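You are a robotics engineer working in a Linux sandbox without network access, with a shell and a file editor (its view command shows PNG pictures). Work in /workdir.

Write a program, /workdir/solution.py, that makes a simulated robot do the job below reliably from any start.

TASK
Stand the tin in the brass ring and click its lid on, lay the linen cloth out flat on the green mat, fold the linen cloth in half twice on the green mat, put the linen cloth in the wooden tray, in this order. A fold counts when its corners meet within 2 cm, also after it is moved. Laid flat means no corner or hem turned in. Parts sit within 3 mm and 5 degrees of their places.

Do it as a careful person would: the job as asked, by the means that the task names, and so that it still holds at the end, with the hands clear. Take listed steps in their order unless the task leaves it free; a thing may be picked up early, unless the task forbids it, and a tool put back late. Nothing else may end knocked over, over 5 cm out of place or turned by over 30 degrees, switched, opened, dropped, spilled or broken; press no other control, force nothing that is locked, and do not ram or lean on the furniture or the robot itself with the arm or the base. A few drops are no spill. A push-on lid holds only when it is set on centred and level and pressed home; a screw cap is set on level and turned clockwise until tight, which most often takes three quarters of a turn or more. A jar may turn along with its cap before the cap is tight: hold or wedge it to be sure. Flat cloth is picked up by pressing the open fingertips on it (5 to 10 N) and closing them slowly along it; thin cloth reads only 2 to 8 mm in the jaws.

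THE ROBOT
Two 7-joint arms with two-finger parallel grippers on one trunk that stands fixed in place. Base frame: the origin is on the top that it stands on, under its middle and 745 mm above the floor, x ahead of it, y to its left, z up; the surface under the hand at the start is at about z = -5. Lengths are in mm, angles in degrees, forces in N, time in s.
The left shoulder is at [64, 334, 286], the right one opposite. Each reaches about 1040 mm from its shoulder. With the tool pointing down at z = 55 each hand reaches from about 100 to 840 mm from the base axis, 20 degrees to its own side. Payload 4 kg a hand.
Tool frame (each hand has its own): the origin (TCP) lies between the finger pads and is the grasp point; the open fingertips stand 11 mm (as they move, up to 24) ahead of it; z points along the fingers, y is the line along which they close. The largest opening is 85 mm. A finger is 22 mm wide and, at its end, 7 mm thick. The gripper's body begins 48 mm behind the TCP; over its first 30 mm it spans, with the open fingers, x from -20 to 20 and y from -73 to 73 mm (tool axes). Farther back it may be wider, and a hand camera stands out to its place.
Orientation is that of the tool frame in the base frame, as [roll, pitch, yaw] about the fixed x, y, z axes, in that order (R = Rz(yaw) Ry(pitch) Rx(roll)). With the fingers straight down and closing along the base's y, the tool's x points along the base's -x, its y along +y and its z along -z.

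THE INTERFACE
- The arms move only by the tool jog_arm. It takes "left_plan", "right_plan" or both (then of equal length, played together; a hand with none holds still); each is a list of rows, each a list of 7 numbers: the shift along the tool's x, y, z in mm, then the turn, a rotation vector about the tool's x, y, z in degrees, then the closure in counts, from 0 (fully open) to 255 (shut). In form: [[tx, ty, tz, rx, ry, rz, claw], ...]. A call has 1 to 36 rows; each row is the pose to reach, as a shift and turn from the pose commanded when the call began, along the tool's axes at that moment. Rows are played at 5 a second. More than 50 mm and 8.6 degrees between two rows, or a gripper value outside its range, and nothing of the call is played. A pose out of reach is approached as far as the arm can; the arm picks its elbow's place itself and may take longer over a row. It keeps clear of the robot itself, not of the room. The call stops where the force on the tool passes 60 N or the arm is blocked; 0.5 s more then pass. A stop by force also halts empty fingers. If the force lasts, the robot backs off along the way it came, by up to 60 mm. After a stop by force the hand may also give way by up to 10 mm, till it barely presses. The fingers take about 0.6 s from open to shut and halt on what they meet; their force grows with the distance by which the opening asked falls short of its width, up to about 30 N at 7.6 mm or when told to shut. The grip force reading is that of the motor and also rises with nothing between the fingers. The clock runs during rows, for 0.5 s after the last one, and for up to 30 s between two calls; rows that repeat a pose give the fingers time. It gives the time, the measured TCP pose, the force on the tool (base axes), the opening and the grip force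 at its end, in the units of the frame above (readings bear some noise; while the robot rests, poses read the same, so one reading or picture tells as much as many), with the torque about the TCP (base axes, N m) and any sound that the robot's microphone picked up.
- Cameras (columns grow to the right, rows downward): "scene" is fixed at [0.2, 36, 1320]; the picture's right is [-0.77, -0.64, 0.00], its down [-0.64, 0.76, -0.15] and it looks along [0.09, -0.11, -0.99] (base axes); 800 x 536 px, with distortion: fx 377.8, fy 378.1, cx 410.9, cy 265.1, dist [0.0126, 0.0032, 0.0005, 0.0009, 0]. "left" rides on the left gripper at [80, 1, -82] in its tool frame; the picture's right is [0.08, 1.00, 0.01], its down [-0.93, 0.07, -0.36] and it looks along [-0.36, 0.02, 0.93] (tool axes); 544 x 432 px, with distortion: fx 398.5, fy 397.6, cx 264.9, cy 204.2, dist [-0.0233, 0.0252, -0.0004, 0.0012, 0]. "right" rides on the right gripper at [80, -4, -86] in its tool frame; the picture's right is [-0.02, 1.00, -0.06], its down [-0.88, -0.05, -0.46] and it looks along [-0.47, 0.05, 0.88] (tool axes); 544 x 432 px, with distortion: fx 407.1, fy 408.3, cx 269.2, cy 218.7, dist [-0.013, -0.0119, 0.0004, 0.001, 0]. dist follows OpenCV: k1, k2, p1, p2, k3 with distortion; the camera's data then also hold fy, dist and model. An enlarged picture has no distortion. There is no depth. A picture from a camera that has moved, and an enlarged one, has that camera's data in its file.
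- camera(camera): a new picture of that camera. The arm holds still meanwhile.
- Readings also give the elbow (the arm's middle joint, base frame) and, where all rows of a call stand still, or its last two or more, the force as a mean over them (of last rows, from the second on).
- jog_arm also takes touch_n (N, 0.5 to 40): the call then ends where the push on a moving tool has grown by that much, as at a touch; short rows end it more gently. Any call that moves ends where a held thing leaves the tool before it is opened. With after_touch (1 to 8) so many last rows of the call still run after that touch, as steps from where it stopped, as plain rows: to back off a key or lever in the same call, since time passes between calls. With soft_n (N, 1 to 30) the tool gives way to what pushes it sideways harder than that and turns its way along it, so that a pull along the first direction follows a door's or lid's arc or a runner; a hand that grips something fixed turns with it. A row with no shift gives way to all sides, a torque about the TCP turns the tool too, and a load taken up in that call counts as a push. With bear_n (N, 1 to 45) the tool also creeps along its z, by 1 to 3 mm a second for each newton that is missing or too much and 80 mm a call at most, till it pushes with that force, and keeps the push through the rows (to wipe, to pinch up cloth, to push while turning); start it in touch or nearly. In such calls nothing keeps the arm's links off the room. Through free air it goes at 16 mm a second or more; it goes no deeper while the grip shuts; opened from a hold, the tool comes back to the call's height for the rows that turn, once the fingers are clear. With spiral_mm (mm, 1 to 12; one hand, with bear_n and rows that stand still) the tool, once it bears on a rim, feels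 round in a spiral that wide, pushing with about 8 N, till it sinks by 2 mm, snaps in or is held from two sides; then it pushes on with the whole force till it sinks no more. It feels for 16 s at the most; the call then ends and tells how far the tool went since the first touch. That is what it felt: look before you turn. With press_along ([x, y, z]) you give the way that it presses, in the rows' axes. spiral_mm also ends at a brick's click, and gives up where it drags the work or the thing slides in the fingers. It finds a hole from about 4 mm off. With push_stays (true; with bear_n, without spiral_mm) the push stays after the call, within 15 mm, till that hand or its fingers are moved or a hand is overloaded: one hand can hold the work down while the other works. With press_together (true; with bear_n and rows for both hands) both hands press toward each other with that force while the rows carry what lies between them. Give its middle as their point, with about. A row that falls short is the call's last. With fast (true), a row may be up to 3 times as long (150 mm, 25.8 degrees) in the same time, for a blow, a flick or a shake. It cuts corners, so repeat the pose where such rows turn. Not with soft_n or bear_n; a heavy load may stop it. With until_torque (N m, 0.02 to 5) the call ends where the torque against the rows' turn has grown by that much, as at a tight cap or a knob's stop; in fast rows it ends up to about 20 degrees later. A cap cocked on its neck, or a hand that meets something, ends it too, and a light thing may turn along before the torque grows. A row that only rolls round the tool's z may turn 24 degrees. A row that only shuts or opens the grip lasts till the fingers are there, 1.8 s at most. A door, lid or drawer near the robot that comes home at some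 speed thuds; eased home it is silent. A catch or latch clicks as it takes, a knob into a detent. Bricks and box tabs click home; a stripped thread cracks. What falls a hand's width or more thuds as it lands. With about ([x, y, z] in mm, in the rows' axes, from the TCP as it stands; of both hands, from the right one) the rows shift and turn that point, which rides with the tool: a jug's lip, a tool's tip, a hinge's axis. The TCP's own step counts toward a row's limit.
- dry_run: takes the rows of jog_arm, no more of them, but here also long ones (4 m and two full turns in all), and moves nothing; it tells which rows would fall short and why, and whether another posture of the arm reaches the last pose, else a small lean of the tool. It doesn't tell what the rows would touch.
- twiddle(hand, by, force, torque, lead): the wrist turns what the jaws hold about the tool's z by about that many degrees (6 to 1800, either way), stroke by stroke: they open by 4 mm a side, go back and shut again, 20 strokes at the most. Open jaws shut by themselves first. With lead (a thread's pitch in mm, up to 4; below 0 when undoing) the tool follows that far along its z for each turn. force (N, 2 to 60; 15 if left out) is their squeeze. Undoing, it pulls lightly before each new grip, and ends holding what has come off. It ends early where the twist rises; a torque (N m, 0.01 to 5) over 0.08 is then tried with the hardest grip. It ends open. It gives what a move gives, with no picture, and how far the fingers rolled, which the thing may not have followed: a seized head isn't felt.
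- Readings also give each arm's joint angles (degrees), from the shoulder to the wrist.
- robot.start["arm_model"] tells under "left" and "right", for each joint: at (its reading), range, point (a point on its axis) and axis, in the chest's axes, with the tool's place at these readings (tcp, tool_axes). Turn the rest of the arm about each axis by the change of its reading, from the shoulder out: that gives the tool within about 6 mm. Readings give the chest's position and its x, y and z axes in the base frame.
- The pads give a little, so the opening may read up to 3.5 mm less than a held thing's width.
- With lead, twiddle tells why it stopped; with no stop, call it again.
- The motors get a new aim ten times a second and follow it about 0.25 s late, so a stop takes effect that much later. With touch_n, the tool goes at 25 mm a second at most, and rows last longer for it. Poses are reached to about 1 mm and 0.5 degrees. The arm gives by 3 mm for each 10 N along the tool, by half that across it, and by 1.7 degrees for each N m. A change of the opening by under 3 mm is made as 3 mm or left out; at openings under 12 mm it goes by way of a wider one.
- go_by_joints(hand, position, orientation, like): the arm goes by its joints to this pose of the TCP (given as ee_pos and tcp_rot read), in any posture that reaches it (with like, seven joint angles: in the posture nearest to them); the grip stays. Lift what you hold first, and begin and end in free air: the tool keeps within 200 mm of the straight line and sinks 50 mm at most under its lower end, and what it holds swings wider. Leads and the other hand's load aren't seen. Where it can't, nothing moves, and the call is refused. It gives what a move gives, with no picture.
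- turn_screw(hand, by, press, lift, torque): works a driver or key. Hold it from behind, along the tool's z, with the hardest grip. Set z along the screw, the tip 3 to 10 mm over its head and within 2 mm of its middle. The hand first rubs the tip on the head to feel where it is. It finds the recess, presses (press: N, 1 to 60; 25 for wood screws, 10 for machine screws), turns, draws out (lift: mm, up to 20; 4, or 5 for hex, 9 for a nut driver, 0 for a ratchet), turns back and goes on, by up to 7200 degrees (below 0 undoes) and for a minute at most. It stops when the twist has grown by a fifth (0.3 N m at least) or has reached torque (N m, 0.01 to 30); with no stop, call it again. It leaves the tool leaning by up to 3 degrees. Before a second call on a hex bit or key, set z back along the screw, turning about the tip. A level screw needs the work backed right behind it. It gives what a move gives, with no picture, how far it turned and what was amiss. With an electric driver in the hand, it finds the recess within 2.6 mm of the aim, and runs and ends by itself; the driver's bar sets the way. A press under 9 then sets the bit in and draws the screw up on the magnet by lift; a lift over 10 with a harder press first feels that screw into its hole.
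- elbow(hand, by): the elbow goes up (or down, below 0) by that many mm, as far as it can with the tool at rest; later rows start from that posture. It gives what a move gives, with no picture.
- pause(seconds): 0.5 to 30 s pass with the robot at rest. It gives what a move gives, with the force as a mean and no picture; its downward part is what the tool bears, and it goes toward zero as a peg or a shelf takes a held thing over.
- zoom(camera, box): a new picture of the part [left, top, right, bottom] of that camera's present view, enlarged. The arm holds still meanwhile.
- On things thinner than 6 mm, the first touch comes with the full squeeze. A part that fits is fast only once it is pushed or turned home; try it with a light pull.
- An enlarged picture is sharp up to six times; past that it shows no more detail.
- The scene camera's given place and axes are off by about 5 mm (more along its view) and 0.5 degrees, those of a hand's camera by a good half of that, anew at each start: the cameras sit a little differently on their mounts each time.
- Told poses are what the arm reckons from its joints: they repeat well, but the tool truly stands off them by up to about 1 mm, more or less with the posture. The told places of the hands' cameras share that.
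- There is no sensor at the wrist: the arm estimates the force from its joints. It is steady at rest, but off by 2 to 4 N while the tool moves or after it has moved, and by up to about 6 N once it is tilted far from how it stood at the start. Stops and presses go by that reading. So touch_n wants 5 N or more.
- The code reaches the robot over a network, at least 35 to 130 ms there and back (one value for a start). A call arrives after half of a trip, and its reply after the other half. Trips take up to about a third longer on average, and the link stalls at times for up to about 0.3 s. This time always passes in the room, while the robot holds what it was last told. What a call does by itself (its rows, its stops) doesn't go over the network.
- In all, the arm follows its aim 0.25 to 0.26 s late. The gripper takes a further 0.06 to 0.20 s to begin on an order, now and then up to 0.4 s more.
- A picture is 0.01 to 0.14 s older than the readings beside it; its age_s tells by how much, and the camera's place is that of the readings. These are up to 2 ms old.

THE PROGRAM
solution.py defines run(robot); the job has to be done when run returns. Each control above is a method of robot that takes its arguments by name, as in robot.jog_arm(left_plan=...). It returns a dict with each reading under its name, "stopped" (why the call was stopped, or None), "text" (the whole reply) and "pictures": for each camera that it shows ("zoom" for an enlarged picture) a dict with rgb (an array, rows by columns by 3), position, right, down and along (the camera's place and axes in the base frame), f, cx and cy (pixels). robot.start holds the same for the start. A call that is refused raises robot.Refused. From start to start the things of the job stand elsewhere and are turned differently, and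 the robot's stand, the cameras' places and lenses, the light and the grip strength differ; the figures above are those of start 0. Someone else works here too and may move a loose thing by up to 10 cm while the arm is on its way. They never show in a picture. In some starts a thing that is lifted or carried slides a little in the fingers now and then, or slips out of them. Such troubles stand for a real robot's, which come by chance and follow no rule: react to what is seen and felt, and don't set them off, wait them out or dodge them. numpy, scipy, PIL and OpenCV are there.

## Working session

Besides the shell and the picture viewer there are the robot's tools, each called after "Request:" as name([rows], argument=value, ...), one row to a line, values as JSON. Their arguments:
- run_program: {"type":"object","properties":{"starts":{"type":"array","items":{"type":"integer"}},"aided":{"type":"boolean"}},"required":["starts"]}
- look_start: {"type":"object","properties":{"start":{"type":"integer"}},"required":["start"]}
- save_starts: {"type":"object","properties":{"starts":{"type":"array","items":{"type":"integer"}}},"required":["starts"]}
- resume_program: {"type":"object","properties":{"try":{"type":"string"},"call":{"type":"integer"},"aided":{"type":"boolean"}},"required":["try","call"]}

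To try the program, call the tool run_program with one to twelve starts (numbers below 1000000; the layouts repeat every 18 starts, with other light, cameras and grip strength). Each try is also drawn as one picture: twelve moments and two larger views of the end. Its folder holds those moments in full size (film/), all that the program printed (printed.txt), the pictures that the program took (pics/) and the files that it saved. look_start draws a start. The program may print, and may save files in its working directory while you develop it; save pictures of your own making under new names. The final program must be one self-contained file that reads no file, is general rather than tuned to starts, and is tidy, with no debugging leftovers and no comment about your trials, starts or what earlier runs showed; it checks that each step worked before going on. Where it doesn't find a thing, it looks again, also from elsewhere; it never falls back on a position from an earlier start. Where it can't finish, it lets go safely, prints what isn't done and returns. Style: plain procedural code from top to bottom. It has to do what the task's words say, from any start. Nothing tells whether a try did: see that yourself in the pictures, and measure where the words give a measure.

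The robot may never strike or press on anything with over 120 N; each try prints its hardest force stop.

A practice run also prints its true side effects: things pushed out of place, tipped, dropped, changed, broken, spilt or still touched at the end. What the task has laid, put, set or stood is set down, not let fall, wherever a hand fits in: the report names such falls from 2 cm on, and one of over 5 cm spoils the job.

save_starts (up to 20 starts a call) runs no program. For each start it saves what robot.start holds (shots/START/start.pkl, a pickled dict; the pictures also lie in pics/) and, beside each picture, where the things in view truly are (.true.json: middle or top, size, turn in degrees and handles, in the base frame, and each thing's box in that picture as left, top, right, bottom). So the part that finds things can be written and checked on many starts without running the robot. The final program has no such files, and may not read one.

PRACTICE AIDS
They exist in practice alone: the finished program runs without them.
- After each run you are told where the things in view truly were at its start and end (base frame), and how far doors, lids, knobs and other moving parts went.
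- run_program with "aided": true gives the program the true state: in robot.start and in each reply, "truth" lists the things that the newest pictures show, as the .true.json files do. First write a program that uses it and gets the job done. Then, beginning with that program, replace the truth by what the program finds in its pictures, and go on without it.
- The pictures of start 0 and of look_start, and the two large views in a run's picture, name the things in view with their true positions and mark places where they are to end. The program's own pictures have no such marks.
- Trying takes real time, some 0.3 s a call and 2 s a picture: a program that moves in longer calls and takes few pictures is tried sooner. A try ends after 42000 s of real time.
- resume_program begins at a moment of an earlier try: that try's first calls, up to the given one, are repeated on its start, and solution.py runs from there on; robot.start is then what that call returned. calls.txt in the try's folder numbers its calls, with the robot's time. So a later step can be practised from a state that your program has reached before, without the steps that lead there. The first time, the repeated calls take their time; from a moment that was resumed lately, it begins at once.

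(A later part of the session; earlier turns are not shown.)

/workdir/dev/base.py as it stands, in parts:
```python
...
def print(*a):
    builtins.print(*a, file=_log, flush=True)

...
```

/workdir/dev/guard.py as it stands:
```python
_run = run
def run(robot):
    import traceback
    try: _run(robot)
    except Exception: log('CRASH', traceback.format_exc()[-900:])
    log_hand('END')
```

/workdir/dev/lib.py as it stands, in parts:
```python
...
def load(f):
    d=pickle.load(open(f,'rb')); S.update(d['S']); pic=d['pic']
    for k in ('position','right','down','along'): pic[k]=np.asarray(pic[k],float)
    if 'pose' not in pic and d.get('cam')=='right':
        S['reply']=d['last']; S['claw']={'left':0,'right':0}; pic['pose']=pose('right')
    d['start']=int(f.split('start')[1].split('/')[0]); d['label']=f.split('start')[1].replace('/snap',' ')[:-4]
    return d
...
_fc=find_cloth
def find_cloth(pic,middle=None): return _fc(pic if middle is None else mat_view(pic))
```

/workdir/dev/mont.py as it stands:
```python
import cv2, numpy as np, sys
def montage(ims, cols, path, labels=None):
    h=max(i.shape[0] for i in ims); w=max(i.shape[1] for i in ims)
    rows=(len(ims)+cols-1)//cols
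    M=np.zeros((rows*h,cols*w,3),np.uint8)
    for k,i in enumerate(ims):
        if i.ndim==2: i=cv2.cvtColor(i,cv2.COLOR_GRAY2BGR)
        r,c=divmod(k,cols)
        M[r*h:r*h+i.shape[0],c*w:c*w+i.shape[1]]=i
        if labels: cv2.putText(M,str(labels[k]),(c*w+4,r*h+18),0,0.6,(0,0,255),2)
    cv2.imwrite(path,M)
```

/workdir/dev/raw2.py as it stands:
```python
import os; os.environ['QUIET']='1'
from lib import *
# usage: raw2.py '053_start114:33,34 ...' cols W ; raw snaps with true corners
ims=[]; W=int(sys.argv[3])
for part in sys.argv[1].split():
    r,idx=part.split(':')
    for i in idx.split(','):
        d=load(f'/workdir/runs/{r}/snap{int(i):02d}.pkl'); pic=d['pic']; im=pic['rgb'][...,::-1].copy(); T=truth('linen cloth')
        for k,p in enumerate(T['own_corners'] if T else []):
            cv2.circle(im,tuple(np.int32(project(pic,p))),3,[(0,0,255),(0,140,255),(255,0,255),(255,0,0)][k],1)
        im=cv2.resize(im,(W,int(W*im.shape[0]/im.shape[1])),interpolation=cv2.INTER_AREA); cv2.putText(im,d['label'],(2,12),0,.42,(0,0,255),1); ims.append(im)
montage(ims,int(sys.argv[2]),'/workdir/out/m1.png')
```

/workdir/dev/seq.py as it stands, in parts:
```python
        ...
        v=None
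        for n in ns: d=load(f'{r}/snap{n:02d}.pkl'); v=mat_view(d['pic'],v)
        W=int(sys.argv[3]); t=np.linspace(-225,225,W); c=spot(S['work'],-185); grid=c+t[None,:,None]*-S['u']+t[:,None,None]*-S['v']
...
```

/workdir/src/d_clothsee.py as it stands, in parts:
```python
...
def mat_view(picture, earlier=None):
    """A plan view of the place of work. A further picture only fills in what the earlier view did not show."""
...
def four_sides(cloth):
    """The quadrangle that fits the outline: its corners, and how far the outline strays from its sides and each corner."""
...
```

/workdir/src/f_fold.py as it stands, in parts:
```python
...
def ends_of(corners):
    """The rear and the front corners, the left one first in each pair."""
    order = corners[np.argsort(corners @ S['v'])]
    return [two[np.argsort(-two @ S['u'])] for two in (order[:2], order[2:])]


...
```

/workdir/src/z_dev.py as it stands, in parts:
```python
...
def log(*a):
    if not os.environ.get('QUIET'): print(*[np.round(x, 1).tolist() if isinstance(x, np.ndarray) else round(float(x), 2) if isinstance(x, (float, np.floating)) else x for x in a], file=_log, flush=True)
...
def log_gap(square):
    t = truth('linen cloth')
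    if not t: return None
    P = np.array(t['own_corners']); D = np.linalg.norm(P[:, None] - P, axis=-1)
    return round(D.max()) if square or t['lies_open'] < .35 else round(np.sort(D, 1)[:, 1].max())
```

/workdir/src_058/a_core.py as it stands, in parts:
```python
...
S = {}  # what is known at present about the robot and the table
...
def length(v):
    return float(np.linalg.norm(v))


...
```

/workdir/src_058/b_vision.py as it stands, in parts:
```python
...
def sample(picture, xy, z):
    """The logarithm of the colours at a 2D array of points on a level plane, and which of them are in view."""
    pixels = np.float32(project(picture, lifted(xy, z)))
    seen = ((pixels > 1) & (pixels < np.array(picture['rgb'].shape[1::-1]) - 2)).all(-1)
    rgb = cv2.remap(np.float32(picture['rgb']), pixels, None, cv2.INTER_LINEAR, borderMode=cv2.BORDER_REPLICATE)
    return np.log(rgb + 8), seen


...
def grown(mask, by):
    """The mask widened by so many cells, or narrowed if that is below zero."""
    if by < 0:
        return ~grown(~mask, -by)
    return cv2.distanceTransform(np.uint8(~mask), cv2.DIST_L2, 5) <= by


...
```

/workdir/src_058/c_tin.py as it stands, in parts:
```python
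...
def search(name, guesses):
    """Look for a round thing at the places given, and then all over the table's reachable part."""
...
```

```bash
cd /workdir && cat > dev/t24.py <<'E'
import glob,re,sys
import numpy as np
rows=[]
for r in sum([sorted(glob.glob(f'/workdir/runs/{p}_*')) for p in sys.argv[1].split(',')],[]):
    L=open(r+'/log.txt').read().split('\n'); cur=None
    for i,l in enumerate(L):
        if l.startswith('FOLD1'): cur=dict(r=r[-12:].replace('_start','/'),notes=[],w=[],top=[]); rows.append(cur)
        if cur is None: continue
        if l.startswith('NOTE excess'):
            m=re.match(r'NOTE excess (\[.*\]) wavy (\S+) blunt (\S+) gap (\S+)',l)
            top=[x for x in L[:i] if x.startswith('CLOTH')][-1].split()[3]
            cur['notes'].append((eval(m[1]),int(m[2]),int(m[3]),m[4],top))
        if l.startswith('tilts') and 'tilts' not in cur: cur['tilts']=re.findall(r"': (\d+)",l)[:2]
        if l.startswith('overhangs') and 'oh' not in cur:
            cur['oh']=re.findall(r"\(([\d.]+)\)",l); c=eval([x for x in L[:i] if x.startswith('CLOTH')][-1].split(' ',4)[4]); c=sorted(c,key=lambda p:p[1])[2:]; cur['droop']=[p[2] for p in c]
        if l.startswith('taken'): cur['w'].append(re.search(r' w (\S+)',l)[1])
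        if l.startswith('NOTE shift'): cur['shift']=l[11:]
        if l.startswith('MISHAP'): cur['m']=l[7:30]; cur=None
for c in rows:
    n=c['notes']; f=lambda x:'%3d..%2d w%-2d b%-2d t%-2s G%-3s'%(min(x[0]),max(x[0]),x[1],x[2],x[4],x[3])
    sq=[x for x in n if len(x[0])==4]
    print(c['r'][-7:],'%-6s'%','.join(c.get('tilts',[])),'%-10s'%','.join(c.get('oh',[])),'%-10s'%c.get('droop',''),'%-16s'%' '.join(c['w']),f(n[0]) if n else '','| %-15s'%c.get('shift',''),' | '.join(map(f,sq)),c.get('m',''))
E
python3 dev/t24.py 052,053,055,063
```

```text
052/101 60,34  26.34547127723937,21.55244927398155 [-7, -1]   2.1 2.1 3.2 6.1   -1.. 3 w3  b1  t10 G6   |                  -3.. 1 w2  b3  t13 G9   |  -5..-3 w3  b2  t18 G9   
052/102 60,44  24.02213747042748,24.4349522252449 [1, -4]    1.9 3.1 2.9 4.1   -1.. 3 w2  b3  t16 G32  |                   1.. 4 w3  b7  t18 G34  |  -5.. 1 w2  b3  t21 G31  
052/107 34,16  24.460214895730928,15.818020827825535 [-1, -6]   1.6 3.2 1.6 3.5   -1.. 2 w4  b4  t11 G8   |                  -1.. 8 w4  b4  t17 G32  | -24..-14 w12 b8  t42 G57  
/052/91 60,30  24.589311211832637,23.07628236825383 [0, -2]    2.3 4.0 4.0 5.7   -1.. 2 w2  b4  t12 G9   |                  -2.. 2 w2  b3  t14 G9   |  -2.. 2 w2  b2  t18 G12  
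/052/92                                                -8..-2 w10 b6  t28 G26  |                  the end of the cloth do
/052/93 60,14  43.67131898904495 [0, 2]     2.0 4.7           -2..-2 w4  b4  t14 G7   |                   3..12 w12 b8  t17 G23  the folded cloth does n
/052/94 60,33  21.586220783502142,25.659168484881548 [0, -8]    2.4 4.1 4.1 6.8   -1.. 3 w3  b3  t14 G10  |                  -2.. 6 w2  b3  t16 G11  |  -1.. 3 w5  b4  t20 G9   
/052/95 60,39  22.81901504582453,25.652555013389417 [-2, -4]   1.9 3.5 3.2 4.8   -1.. 0 w2  b2  t14 G15  |                   0.. 8 w3  b4  t24 G17  |  -3.. 7 w3  b3  t24 G21  
/052/96 60,20  21.29527842437625,11.759398500396003 [-11, -1]  2.3 2.0 3.1 3.5   -1.. 1 w5  b3  t11 G13  |                  -2.. 6 w4  b3  t17 G18  |  -5.. 3 w3  b4  t25 G19  
/052/97 60,35  25.092370879904024,27.03000594758521 [-10, 3]   1.9 4.0 4.3 6.5    1.. 3 w3  b3  t22 G22  |                   0.. 6 w7  b7  t20 G22  |  -1.. 2 w3  b3  t27 G32  
/052/99 60,34  28.07279389794178,26.106655846871035 [-5, -13]  2.3 5.0 3.3 6.9   -9..-3 w7  b3  t26 G14  |                  -1.. 4 w4  b4  t24 G19  |  -2.. 2 w3  b4  t23 G16  
053/111                                                -9.. 2 w9  b10 t24 G19  |                  the folded cloth's corn
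053/111 60,12  27.5,31.0  [-2, -4]   2.9 4.3           -1.. 1 w5  b4  t18 G12  | -11.5           -10..14 w5  b6  t26 G21  the folded cloth's corn
053/114 60,20  20.0,19.5  [4, 0]     2.4 2.9 4.8 4.0    1.. 3 w3  b3  t16 G10  | -1.5              1..10 w5  b4  t20 G24  |  -1.. 9 w7  b6  t24 G15  
053/121 60,41  26.0,28.0  [2, -3]    2.5 3.2 4.4 4.0   -4..-1 w3  b2  t18 G14  | 2.0               3..10 w4  b5  t25 G12  |   1.. 4 w4  b4  t35 G13  
053/122 60,37  23.5,27.5  [-7, -2]   2.3 4.2 3.4 3.4   -2.. 0 w4  b6  t15 G13  | -2.5              0.. 4 w3  b4  t18 G25  |   0.. 2 w3  b4  t25 G28  
053/123 60,20  26.0,27.5  [-13, -10] 2.7 4.4 3.7 6.8    2.. 3 w4  b3  t14 G9   | 3.5              -2.. 5 w2  b3  t15 G15  |  -1.. 1 w2  b2  t22 G16  
053/124 60,36  28.5,26.0  [-11, -3]  2.1 2.1 2.7 8.1   -2.. 0 w4  b3  t25 G13  | -8.0              1..12 w7  b7  t22 G20  |  -3..11 w6  b7  t26 G16  
055/129 60,13  26.5,21.0  [-47, -32] 2.0 0.0           -5..-3 w3  b3  t16 G19  |                  the cloth slipped out o
055/132 60,18  17.5,29.5  [3, -2]    2.0 1.5           -8..-5 w8  b4  t30 G15  | -17.5 3.0 -2.0    1.. 9 w8  b7  t23 G25  the folded cloth does n
055/132 60,19  13.0,24.0  [10, -1]   2.4 2.0 2.4 4.1   -4..-1 w6  b6  t20 G32  | -3.5 -1.5 0.5    -1.. 9 w8  b8  t33 G33  
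055/133 60,34  27.5,29.5  [0, 2]     1.9 4.5 3.8 4.5   -9..-5 w5  b5  t27 G21  | 5.5 -1.0 -4.0     2.. 7 w2  b5  t25 G23  |   2.. 5 w6  b5  t30 G25  
055/136 60,44  26.0,22.5  [-11, -9]  2.3 4.7           -4..-1 w2  b4  t13 G11  | -2.5 -3.5 1.5    -6..12 w6  b9  t20 G28  the folded cloth's corn
055/136                                               -17..-6 w6  b7  t26 G15  |                  the folded cloth's corn
055/138 60,43  20.0,27.5  [-43, -19] 4.1 2.7           -5.. 2 w6  b1  t15 G25  | -12.5 -16.5 15.5 -18..30 w9  b14 t34 G90  the folded cloth's corn
055/140 60,38  16.5,19.0  [-16, -29] 2.7 2.7           -2.. 4 w4  b4  t12 G18  | -7.5 -8.5 -0.5  -17..10 w3  b5  t29 G46  the folded cloth's corn
055/142 60,36  26.5,25.5  [-8, -4]   2.7 3.2           -5..-4 w4  b2  t23 G9   | -1.5 -5.0 0.0    -8.. 9 w6  b8  t24 G30  the folded cloth does n
055/142 60,36  27.0,26.0  [1, 1]     2.7 3.2 2.7 3.5   -4..-1 w3  b5  t15 G8   | 2.5 -1.5 -3.0    -2.. 9 w6  b7  t35 G13  |   0..11 w2  b4  t29 G11  
055/143                                                -4.. 2 w14 b16 t19 G19  |                  the folded cloth's corn
055/143                                                -5..-1 w12 b12 t19 G27  |                  the folded cloth's corn
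063/144 60,24  22.0,26.0  [-3, 4]    2.0 2.0           -7.. 7 w7  b8  t20 G13  | -10.0 -16.5 7.5   2.. 7 w7  b11 t27 G19  the folded cloth's corn
063/144 60,24  20.0,26.5  [-7, -1]   2.0 2.8 2.4 5.2   -3.. 0 w4  b3  t17 G12  | -0.5 -8.0 -6.0   -1.. 9 w7  b8  t20 G27  |  -3.. 9 w7  b6  t31 G31  
063/146 60,27  21.0,20.0  [-1, -3]   2.3 2.3 4.9 4.6   -5..-3 w3  b3  t15 G8   | 1.0 -2.0 1.5     -3.. 1 w2  b5  t16 G9   |  -4..-1 w2  b5  t21 G8   
063/147        35.5,27.0  [0, 0]                       -2..-2 w3  b3  t16 G8   |                  the end of the cloth do
063/147 60,13  20.5,25.0  [0, 0]     1.9 1.9           -2.. 0 w3  b4  t14 G7   | -10.0 -17.5 7.5 -12.. 7 w4  b4  t32 G24  the folded cloth's corn
063/150 60,18  27.0,28.5  [7, -2]    2.0 4.4 3.1 2.0   -2..-1 w3  b2  t14 G10  | 0.5 0.0 -2.5     -1.. 5 w3  b3  t22 G12  |  -3.. 2 w2  b3  t21 G9   
063/151 60,34  30.5,27.5  [-15, -4]  2.4 4.5 3.5 7.3   -7..-2 w3  b2  t21 G15  | -0.5 -4.0 -3.0    0.. 2 w2  b4  t22 G13  |  -3.. 1 w3  b3  t25 G11  
063/153 60,34  24.5,19.0  [-11, -13] 2.5 12.3 3.1 6.4  -3..-3 w3  b3  t19 G6   | -4.0 -3.0 -1.0   -3.. 4 w2  b3  t25 G15  |  -5.. 3 w2  b3  t25 G11  
063/155                                                -4.. 2 w10 b10 t20 G17  |                  the folded cloth's corn
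063/155 60,33  24.0,26.5  [-7, -4]   2.5 3.1 3.7 6.5   -4.. 0 w3  b3  t17 G17  | -2.0 -3.0 -2.5   -2.. 5 w3  b5  t16 G14  |  -5.. 0 w3  b4  t18 G10  
063/158 60,38  16.5,18.5  [-16, -12] 2.3 3.5 3.5 7.4   -1.. 0 w3  b3  t12 G8   | -3.0 -0.5 0.0    -1.. 3 w3  b5  t12 G10  | -10.. 4 w3  b5  t19 G9   
063/160 60,37  22.0,21.5  [10, -5]   2.4 2.4 3.6 4.1   -1.. 0 w3  b1  t10 G15  | 3.0 0.5 -0.5     -3.. 5 w2  b3  t18 G10  |  -2.. 3 w1  b4  t18 G12  
063/161 33,16  22.0,19.0  [-23, -19] 2.0 11.9 2.6 3.3  -1.. 2 w2  b3  t11 G8   | -0.5 -1.5 -2.5   -2.. 2 w2  b4  t38 G211 | -11.. 4 w4  b5  t32 G199 
```

```bash
cd /workdir && for s in 144 147 150; do awk '/^FOLD1/{f=1} f&&/^(CLOTH|FOLD|NOTE|tilts|overh|under|taken|  snap)/{print} /^FOLD2/{g=3} g&&/NOTE/{f=0;g=0} /MISHAP/{f=0}' runs/063_start$s/log.txt | uniq | cut -c1-170; echo; done
```

```text
FOLD1
  snap 36 cloth call 295 t 730.3
CLOTH 0.5 top 20 [[58, -300, 5], [49, -302, 2], [55, 30, -3], [66, 30, 4]]
NOTE excess [-7.0, 7.0] wavy 7 blunt 8 gap 13
overhangs {'left': np.float64(22.0), 'right': np.float64(26.0)}
tilts {'left': 60, 'right': 24} {'left': np.float64(14.0), 'right': np.float64(0.0)}
under l t 744.9 rt 1192 call 299 [431.8, 104.8, 34.8, 146.9, -25.8, -55.1, 45.0] F [1.8, -0.1, 0.5] w 70.0 0.1 J [-4, 63, -2, 96, -53, 71, 78]
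under r t 744.9 rt 1192 call 299 [529.1, 8.9, 21.1, 138.7, -15.6, -18.0, 69.3] F [-0.3, 0.0, -1.2] w 61.6 0.0 J [38, 74, 1, 35, 3, 95, -80]
CLOTH 0.49 top 20 [[58, -299, 5], [49, -300, 2], [55, 29, 11], [65, 30, 15]]
taken l t 748.5 rt 1204 call 302 [445.7, 122.1, 11.1, 146.6, -26.7, -55.7, 255.0] F [0.1, -1.0, 8.8] w 2.0 40.6 J [-5, 67, -1, 91, -52, 73, 78]
taken r t 748.5 rt 1204 call 302 [538.4, 18.7, 21.7, 138.8, -16.0, -18.0, 255.0] F [0.0, -0.6, -0.2] w 2.0 40.8 J [38, 77, 1, 26, 3, 100, -79]
CLOTH 0.46 top 35 [[47, -287, 4], [38, -290, 2], [54, 34, 15], [63, 39, 19]]
  snap 37 over call 306 t 755.3
  snap 38 over call 307 t 755.3
NOTE shift -10.0 -16.5 7.5
CLOTH 0.24 top 74 [[47, -287, 4], [39, -290, 2], [46, -245, 66], [55, -246, 71]]
CLOTH 0.24 top 42 [[46, -289, 7], [38, -291, 4], [38, -253, 35], [47, -254, 41]]
CLOTH 0.24 top 42 [[46, -289, 7], [38, -291, 4], [38, -253, 36], [47, -254, 41]]
FOLD2 {'left': 0, 'right': 0}
  snap 39 cloth call 317 t 774.2
CLOTH 0.25 top 27 [[47, -291, 3], [40, -295, 2], [42, -280, 12], [53, -294, 3]]
NOTE excess [3.0, 2.0, 3.0, 7.0] wavy 7 blunt 11 gap 19
FOLD1
  snap 57 cloth call 564 t 1391.9
CLOTH 0.49 top 17 [[58, 26, -7], [62, 31, -1], [66, -301, 0], [55, -296, 0]]
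NOTE excess [-3.0, -0.0] wavy 4 blunt 3 gap 12
overhangs {'left': np.float64(20.0), 'right': np.float64(26.5)}
tilts {'left': 60, 'right': 24} {'left': np.float64(14.0), 'right': np.float64(0.0)}
under l t 1406.4 rt 2212 call 568 [439.1, 98.8, 34.9, 147.0, -25.9, -55.2, 45.0] F [2.1, -0.3, 0.7] w 70.0 0.1 J [-2, 63, -1, 95, -54, 72, 77]
under r t 1406.4 rt 2212 call 568 [532.5, 5.5, 21.0, 138.8, -15.9, -18.4, 69.3] F [0.4, -0.4, -2.1] w 62.4 0.1 J [38, 74, 2, 34, 3, 96, -79]
CLOTH 0.49 top 17 [[59, 27, 9], [62, 30, 12], [66, -301, 0], [55, -296, 0]]
CLOTH 0.49 top 17 [[59, 27, 9], [62, 30, 13], [66, -301, 0], [55, -296, 0]]
taken l t 1410.0 rt 2226 call 571 [453.3, 117.4, 10.5, 146.9, -26.3, -55.5, 255.0] F [1.7, -0.5, 7.1] w 2.0 40.5 J [-4, 67, 0, 90, -53, 74, 77]
taken r t 1410.0 rt 2226 call 571 [541.4, 16.8, 22.8, 138.9, -15.6, -18.0, 255.0] F [0.4, -0.3, 3.0] w 2.8 40.8 J [38, 77, 2, 27, 3, 100, -79]
CLOTH 0.47 top 26 [[58, 29, 11], [62, 32, 14], [63, -296, 0], [54, -293, 0]]
  snap 58 over call 575 t 1417.0
  snap 59 over call 576 t 1417.0
NOTE shift -0.5 -8.0 -6.0
CLOTH 0.24 top 67 [[63, -252, 60], [67, -252, 63], [63, -297, 0], [54, -293, 0]]
CLOTH 0.26 top 32 [[69, -274, 28], [72, -275, 31], [60, -316, 4], [51, -309, 2]]
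FOLD2 {'left': 0, 'right': 0}
  snap 60 cloth call 586 t 1436.2
CLOTH 0.27 top 20 [[69, -292, 10], [68, -307, 4], [60, -316, 1], [52, -310, 1]]
NOTE excess [9.0, 5.0, -1.0, 4.0] wavy 7 blunt 8 gap 27

FOLD1
  snap 45 cloth call 316 t 772.5
CLOTH 0.5 top 16 [[106, 30, 0], [101, -298, 1], [100, -302, 0], [101, 37, 0]]
NOTE excess [-2.0, -2.0] wavy 3 blunt 3 gap 8
overhangs {'left': np.float64(35.5), 'right': np.float64(27.0)}
FOLD1
  snap 52 cloth call 385 t 944.8
CLOTH 0.5 top 14 [[105, 31, 0], [104, -296, 1], [102, -301, 0], [100, 36, 0]]
NOTE excess [-2.0, -0.0] wavy 3 blunt 4 gap 7
overhangs {'left': np.float64(20.5), 'right': np.float64(25.0)}
tilts {'left': 60, 'right': 13} {'left': 14, 'right': 0}
under l t 959.2 rt 1609 call 389 [396.5, 212.0, 36.5, 152.9, -19.7, -57.6, 45.0] F [-0.1, 0.7, 0.8] w 70.3 0.1 J [-20, 61, -2, 105, -46, 69, 85]
under r t 959.2 rt 1609 call 389 [493.9, 128.1, 18.3, 144.9, -7.6, -10.8, 46.2] F [-0.8, -1.6, -1.4] w 69.5 0.1 J [48, 72, 2, 35, 0, 86, -82]
CLOTH 0.5 top 16 [[104, 29, 14], [104, -296, 1], [102, -301, 0], [99, 33, 16]]
CLOTH 0.5 top 16 [[104, 29, 15], [104, -296, 1], [102, -301, 0], [99, 33, 16]]
taken l t 963.1 rt 1623 call 392 [408.4, 233.2, 11.2, 153.4, -19.9, -58.4, 255.0] F [-1.6, 0.5, 5.3] w 1.9 40.4 J [-21, 65, -2, 99, -45, 71, 85]
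taken r t 963.1 rt 1623 call 392 [503.0, 139.3, 26.0, 145.3, -7.0, -10.1, 255.0] F [1.7, 3.3, 2.6] w 1.9 39.7 J [48, 74, 2, 29, 0, 89, -82]
CLOTH 0.48 top 19 [[102, 38, 16], [88, -285, 1], [87, -290, 0], [99, 41, 17]]
  snap 53 over call 396 t 970.5
  snap 54 over call 397 t 970.5
NOTE shift -10.0 -17.5 7.5
CLOTH 0.24 top 72 [[108, -250, 68], [88, -287, 1], [87, -290, 0], [104, -250, 72]]
CLOTH 0.23 top 40 [[99, -257, 36], [79, -292, 1], [77, -296, 0], [95, -256, 40]]
FOLD2 {'left': 0, 'right': 0}
  snap 55 cloth call 407 t 991.5
CLOTH 0.26 top 32 [[98, -311, 1], [83, -293, 2], [82, -296, 0], [93, -302, 3]]
NOTE excess [7.0, 7.0, -12.0, 7.0] wavy 4 blunt 4 gap 24

FOLD1
  snap 45 cloth call 303 t 725.6
CLOTH 0.49 top 14 [[87, 29, 7], [89, -301, 2], [84, -301, 0], [86, 34, -2]]
NOTE excess [-2.0, -1.0] wavy 3 blunt 2 gap 10
overhangs {'left': np.float64(27.0), 'right': np.float64(28.5)}
tilts {'left': 60, 'right': 18} {'left': 14, 'right': 0}
under l t 740.3 rt 1147 call 307 [412.2, 160.5, 33.6, 150.6, -22.1, -57.0, 45.0] F [2.0, -2.8, -3.2] w 70.0 0.0 J [-13, 62, -4, 102, -50, 68, 82]
under r t 740.3 rt 1147 call 307 [508.5, 76.4, 16.2, 142.5, -11.1, -14.6, 55.0] F [0.1, 1.9, 0.2] w 66.3 0.0 J [44, 73, 2, 35, 2, 90, -81]
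CLOTH 0.49 top 19 [[87, 24, 19], [90, -301, 2], [84, -301, 0], [86, 31, 14]]
taken l t 743.5 rt 1159 call 310 [425.0, 179.6, 9.9, 150.6, -22.5, -57.2, 255.0] F [-0.8, -3.8, 7.0] w 2.0 35.5 J [-14, 66, -3, 97, -48, 70, 82]
taken r t 743.5 rt 1159 call 310 [516.5, 87.1, 22.3, 142.5, -10.9, -13.9, 255.0] F [1.3, 3.5, 3.3] w 4.4 6.0 J [44, 75, 2, 29, 1, 94, -81]
CLOTH 0.47 top 19 [[88, 26, 12], [90, -301, 2], [84, -301, 0], [86, 31, 15]]
  snap 46 over call 314 t 750.5
  snap 47 over call 315 t 750.5
NOTE shift 0.5 0.0 -2.5
CLOTH 0.26 top 66 [[96, -243, 59], [90, -301, 2], [85, -300, 0], [93, -244, 66]]
CLOTH 0.26 top 35 [[96, -268, 27], [89, -305, 4], [85, -304, 2], [93, -267, 35]]
FOLD2 {'left': 0, 'right': 0}
  snap 48 cloth call 325 t 770.2
CLOTH 0.26 top 22 [[97, -297, 0], [91, -304, 0], [87, -303, -1], [93, -299, 8]]
NOTE excess [1.0, 1.0, -1.0, 5.0] wavy 3 blunt 3 gap 12
```

```bash
cd /workdir/dev && python3 raw2.py '063_start147:53,54 063_start144:58,59 063_start161:37,38 063_start150:46,47 063_start144:37,38' 4 480
```

```text
(no output)
```

View /workdir/out/m1.png

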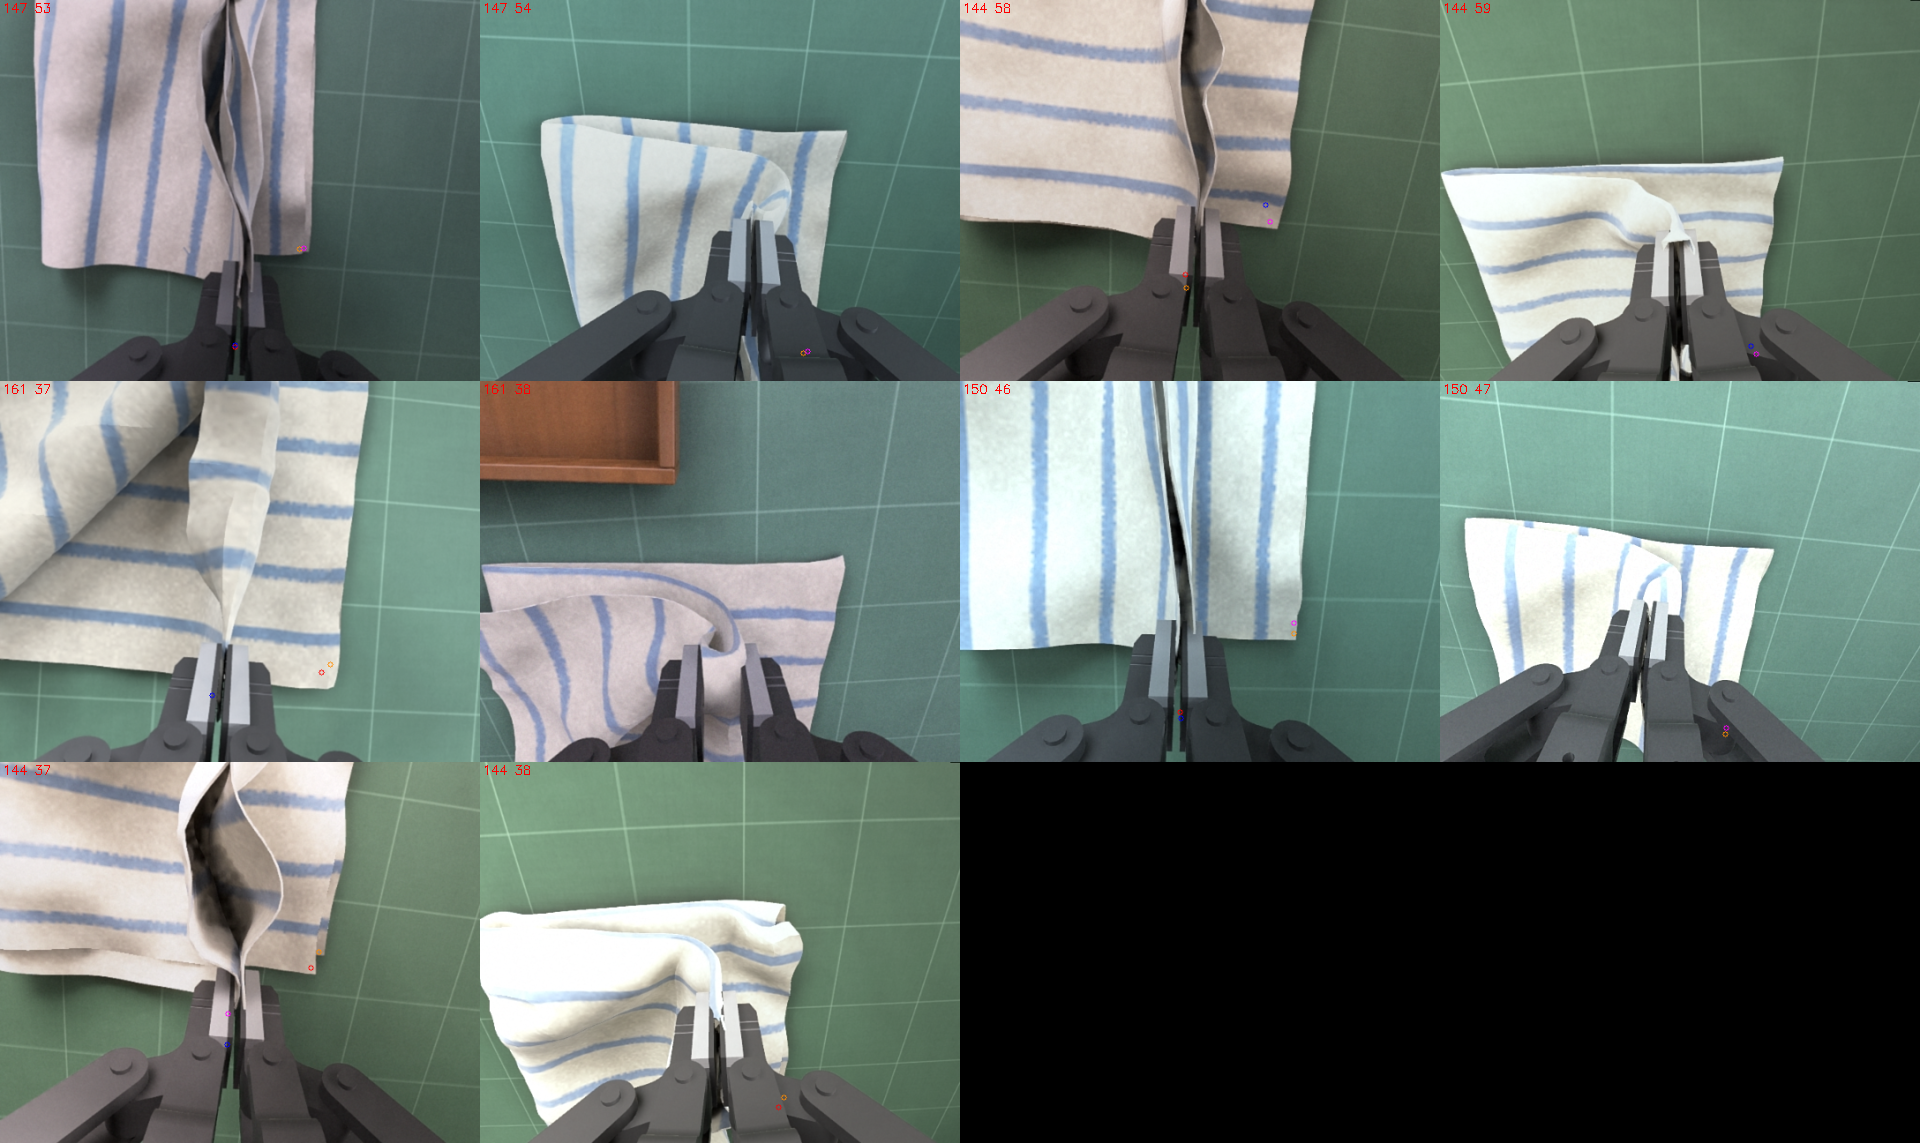

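```bash
cd /workdir/dev && cat t16.py; python3 t16.py 063; python3 t16.py 053; cat lib.py b.sh; ls
```

```text
import os; os.environ['QUIET']='1'
from lib import *
for r in sum([sorted(glob.glob(f'/workdir/runs/{p}_*')) for p in sys.argv[1].split(',')],[]):
    sn=sorted(glob.glob(r+'/snap*.pkl'),key=lambda f:int(f.split('snap')[1][:-4])); load(sn[-1])
    on=False; s=''; f=lambda d:'%3d,%3d'%(round(d[0]),round(d[1])); tag=None
    for l in open(r+'/log.txt'):
        if l.startswith('FOLD1'):
            order=[np.argmax(P[:,:2]@d) for d in ([-1,1],[-1,-1],[1,-1],[1,1])]; tag='f1'; s=r.split('start')[1].rjust(4)
        elif l.startswith(('under l','taken l','over l')) and s:
            q=np.array(eval(l[l.index('['):l.index(']')+1])); tip=np.array(uv(tip_place(q))); tag=l.split()[0]
        elif l.startswith('NOTE shift') and s: tag='look'; s+=' sh%5.1f'%float(l.split()[2])
        elif l.startswith('FOLD2'): tag='end'
        elif l.startswith('CLOTH'):
            P=np.array(eval(l[l.index('[['):]),float)
            if tag and s:
                Q=P[order]; low,top=Q[:2,:2].mean(0),Q[2:,:2].mean(0)
                if tag=='f1': low0,top0=low,top
                elif tag=='under': s+=' | under top %s'%f(top-top0)
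                elif tag=='taken': s+=' | taken low %s top-tip %s'%(f(low-low0),f(top-tip))
                elif tag=='look': s+=(' | look low %s'%f(low-low0) if '| look' not in s else '')
                elif tag=='over': s+=' | down low %s top-tip %s z %2d'%(f(low-low0),f(top-tip),Q[2:,2].mean())
                elif tag=='end': print(s+' | end low %s top-tip %s top-low %s'%(f(low-low0),f(top-tip),f(top-low))); s=''
            tag=None
 144 | under top   0,  0 | taken low -11, 12 top-tip   6, 22 sh-10.0 | look low -10, 12 | down low -12, 11 top-tip   6,  0 z 38 | end low -10,  8 top-tip  12,-34 top-low   4,  6
 144 | under top   0,  0 | taken low  -2,  4 top-tip  16, 14 sh -0.5 | look low  -2,  4 | down low  -5,-14 top-tip  16,  0 z 29 | end low  -4,-14 top-tip  14,-24 top-low  12, 14
 146 | under top  -2, -6 | taken low   0,  0 top-tip  18, 14 sh  1.0 | look low   0,  1 | down low  -7, -4 top-tip  18,  0 z 30 | end low  -5, -6 top-tip  16,-25 top-low   3,  4
 147 | under top  -1, -2 | taken low -16, 11 top-tip  18, 22 sh-10.0 | look low -16, 10 | down low -25,  4 top-tip  19,  0 z 38 | end low -20,  4 top-tip  18,-50 top-low  13,-12
 150 | under top   0, -4 | taken low   0,  0 top-tip  22, 14 sh  0.5 | look low   1,  0 | down low   0, -4 top-tip  22,  0 z 31 | end low   2, -2 top-tip  22,-30 top-low   6,  6
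 151 | under top  -2,  0 | taken low   0,  2 top-tip  14, 19 sh -0.5 | look low   0,  2 | down low   0,  1 top-tip  14,  0 z 33 | end low   0,  0 top-tip  14,-32 top-low   1,  3
 153 | under top   0,  0 | taken low  -2,  4 top-tip  18, 16 sh -4.0 | look low  -1,  4 | down low  -2,  0 top-tip  18,  0 z 32 | end low  -2,  0 top-tip  16,-30 top-low   6,  2
 155 | under top   0,  0 | taken low  -2,  3 top-tip  10, 18 sh -2.0 | look low  -3,  4 | down low  -3,  0 top-tip  10,  0 z 32 | end low  -3,  0 top-tip  12,-30 top-low   0,  1
 158 | under top  -1,  2 | taken low  -1,  1 top-tip  14, 16 sh -3.0 | look low   0,  2 | down low  -2,  0 top-tip  14,  1 z 31 | end low  -2,  0 top-tip  14,-30 top-low   4, -4
 160 | under top  -2, -5 | taken low   0,  0 top-tip  16, 14 sh  3.0 | look low   0,  0 | down low   3,  0 top-tip  16,  0 z 28 | end low   2, -2 top-tip  16,-23 top-low   0,  4
 161 | under top   0, -8 | taken low   0,  3 top-tip  12,  7 sh -0.5 | look low   0,  4 | down low   0,  3 top-tip -54, 63 z  6 | end low   0,  4 top-tip -54, 47 top-low -63, 78
 111 | under top   0, -1 | taken low  -8, 10 top-tip  15, 20 sh-11.0 | look low  -9, 10 sh-11.5 | down low -17,  0 top-tip  16,  0 z 35 | end low -15, -1 top-tip   6,-52 top-low   8, -2
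 114 | under top   0, -3 | taken low   0,  0 top-tip  14, 12 sh -3.0 | look low   1,  0 sh -1.5 | down low  -8,-14 top-tip  16,  0 z 29 | end low  -4,-14 top-tip  14,-27 top-low  14,  6
 121 | under top   0, -2 | taken low   0,  4 top-tip  19, 18 sh -1.0 | look low  -1,  4 sh  2.0 | down low  -4, -2 top-tip  18,  0 z 35 | end low  -2, -1 top-tip  22,-28 top-low   6,  0
 122 | under top   0, -1 | taken low  -1,  4 top-tip  18, 14 sh -2.5 | look low  -1,  2 sh -2.5 | down low  -5, -4 top-tip  18,  0 z 30 | end low  -4, -4 top-tip  15,-26 top-low   6,  9
 123 | under top  -1,  2 | taken low   0,  0 top-tip  12, 17 sh -4.0 | look low   0,  0 sh  3.5 | down low   0, -1 top-tip  12,  0 z 32 | end low   2, -2 top-tip  12,-32 top-low  -1,  6
 124 | under top   0,  0 | taken low  -6,  8 top-tip  15, 18 sh -5.0 | look low  -6,  7 sh -8.0 | down low -10,  4 top-tip  14,  0 z 32 | end low -10,  2 top-tip  10,-32 top-low  11,  6
import os,glob,json,sys
os.environ['OFFLINE']='1'
sys.path.insert(0,'/workdir/dev')
from mont import montage
for _f in sorted(glob.glob('/workdir/src/*.py')): exec(compile(open(_f).read(),_f,'exec'))
def things(st):
    return sum([json.load(open(f'/workdir/shots/{st%18}/pics/000_{c}.true.json'))['things'] for c in('scene','left','right')],[])+[dict(name='green mat',top=[240,153,-4],size=[960,680],yaw=102)]
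def thing(st,name,key='centre'): return [t for t in things(st) if t['name']==name and key in t][0]
def load(f):
    d=pickle.load(open(f,'rb')); S.update(d['S']); pic=d['pic']
    for k in ('position','right','down','along'): pic[k]=np.asarray(pic[k],float)
    if 'pose' not in pic and d.get('cam')=='right':
        S['reply']=d['last']; S['claw']={'left':0,'right':0}; pic['pose']=pose('right')
    d['start']=int(f.split('start')[1].split('/')[0]); d['label']=f.split('start')[1].replace('/snap',' ')[:-4]
    return d
def snaps(pat,tags=None):
    for f in sorted(glob.glob(f'/workdir/runs/{pat}/snap*.pkl')):
        d=load(f)
        if tags is None or d['tag'] in tags.split(','): yield d
def bgr(view): return np.uint8(np.clip(np.exp(view['colour'])-8,0,255))[...,::-1].copy()
_fc=find_cloth
def find_cloth(pic,middle=None): return _fc(pic if middle is None else mat_view(pic))
#!/bin/sh
# usage: b.sh xN state args
cd /workdir; (cat src/*.py; echo "STATE='/workdir/runs/$2.pkl'; ARGS=($3,)"; cat dev/$1.py dev/guard.py) > solution.py
aid.py
b.sh
base.py
cl.py
cl2.py
cl_view.py
crop.py
e.py
e1.py
e10.py
e11.py
e12.py
e13.py
e14.py
e15.py
e16.py
e17.py
e2.py
e3.py
e4.py
e5.py
e6.py
e7.py
e8.py
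e9.py
ed.py
fin.sh
final.py
fl.py
flats.pkl
flatv.py
folds.py
geo.py
geo2.py
geo3.py
geo4.py
guard.py
kink.py
lay.py
lays.py
lib.py
m1.py
m2.py
mont.py
multi.py
p1.py
pr.py
raw.py
raw2.py
seq.py
sh2.py
sh3.py
short.sh
show.py
snaps.py
stack.py
sum.sh
t1.py
t10.py
t11.py
t12.py
t13.py
t14.py
t15.py
t16.py
t17.py
t18.py
t19.py
t2.py
t20.py
t21.py
t22.py
t23.py
t24.py
t3.py
t4.py
t5.py
t6.py
t7.py
t8.py
t9.py
tab.py
tab2.py
vis.py
x1.py
x10.py
x11.py
x12.py
x13.py
x14.py
x15.py
x16.py
x17.py
x18.py
x19.py
x2.py
x20.py
x21.py
x22.py
x23.py
x24.py
x25.py
x3.py
x4.py
x5.py
x6.py
x7.py
x8.py
x9.py
zo.py
```

```bash
cd /workdir/dev && cat > t25.py <<'E'
import os; os.environ['QUIET']='1'
from lib import *
import re
out=[];ims=[]
for r in sum([sorted(glob.glob(f'/workdir/runs/{p}_*')) for p in sys.argv[1].split(',')],[]):
    L=open(r+'/log.txt').read().split('\n')
    for i,l in enumerate(L):
        if l.startswith('FOLD2'):
            n=int([x for x in L[i:] if x.startswith('  snap')][0].split()[1])
            d=load(f'{r}/snap{n:02d}.pkl'); c=_fc(mat_view(d['pic'])) if False else find_cloth(d['pic'],1)
            if c is None: continue
            k,w,b=four_sides(c); rear,front=ends_of(k); h=S['side']/2
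            prev=lambda s:[x for x in L[:i] if x.startswith(s)][-1:]
            tl=[int(x) for x in re.findall(r"': (\d+)",prev('tilts')[0])[:2]]
            oh=[round(float(x)) for x in re.findall(r"\(([\d.]+)\)",prev('overhangs')[0])]
            st=c['stripes'][grown(c['mask'],-10)]; order=abs(st.sum())/np.abs(st).sum()
            wr=re.search(r' w (\S+)',prev('taken r')[0])[1]
            s='%s tilt %2d,%2d oh %s wr %4s %-22s left %3.0f right %3.0f rear %3.0f front %3.0f w%.0f b%.0f G%-3s order %.2f'%(r[-12:].replace('_start','/')[-7:],*tl,oh,wr,''.join(prev('NOTE shift'))[5:],length(rear[0]-front[0])-h,length(rear[1]-front[1])-h,length(rear[0]-rear[1])-h,length(front[0]-front[1])-h,w,b.max(),log_gap(True),order)
            t=np.arange(-115,115,.6); grid=k.mean(0)+t[None,:,None]*-S['u']+t[:,None,None]*-S['v']
            col,_=sample(d['pic'],grid,S['z0']+6); im=np.exp(col)-8; im=np.uint8(np.clip(im/np.percentile(im,97)*245,0,255))[...,::-1].copy()
            cv2.putText(im,s[:18]+' G%s'%log_gap(True),(2,12),0,.42,(0,0,255),1)
            out.append((tl[1],s,im))
out.sort(key=lambda x:x[0])
for _,s,_ in out: print(s)
montage([o[2] for o in out][:20],5,'/workdir/out/m1.png')
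E
python3 t25.py 052,053,063
```

```text
Traceback (most recent call last):
  File "/workdir/dev/t25.py", line 15, in <module>
    oh=[round(float(x)) for x in re.findall(r"\(([\d.]+)\)",prev('overhangs')[0])]
                                                            ~~~~~~~~~~~~~~~~~^^^
IndexError: list index out of range
```

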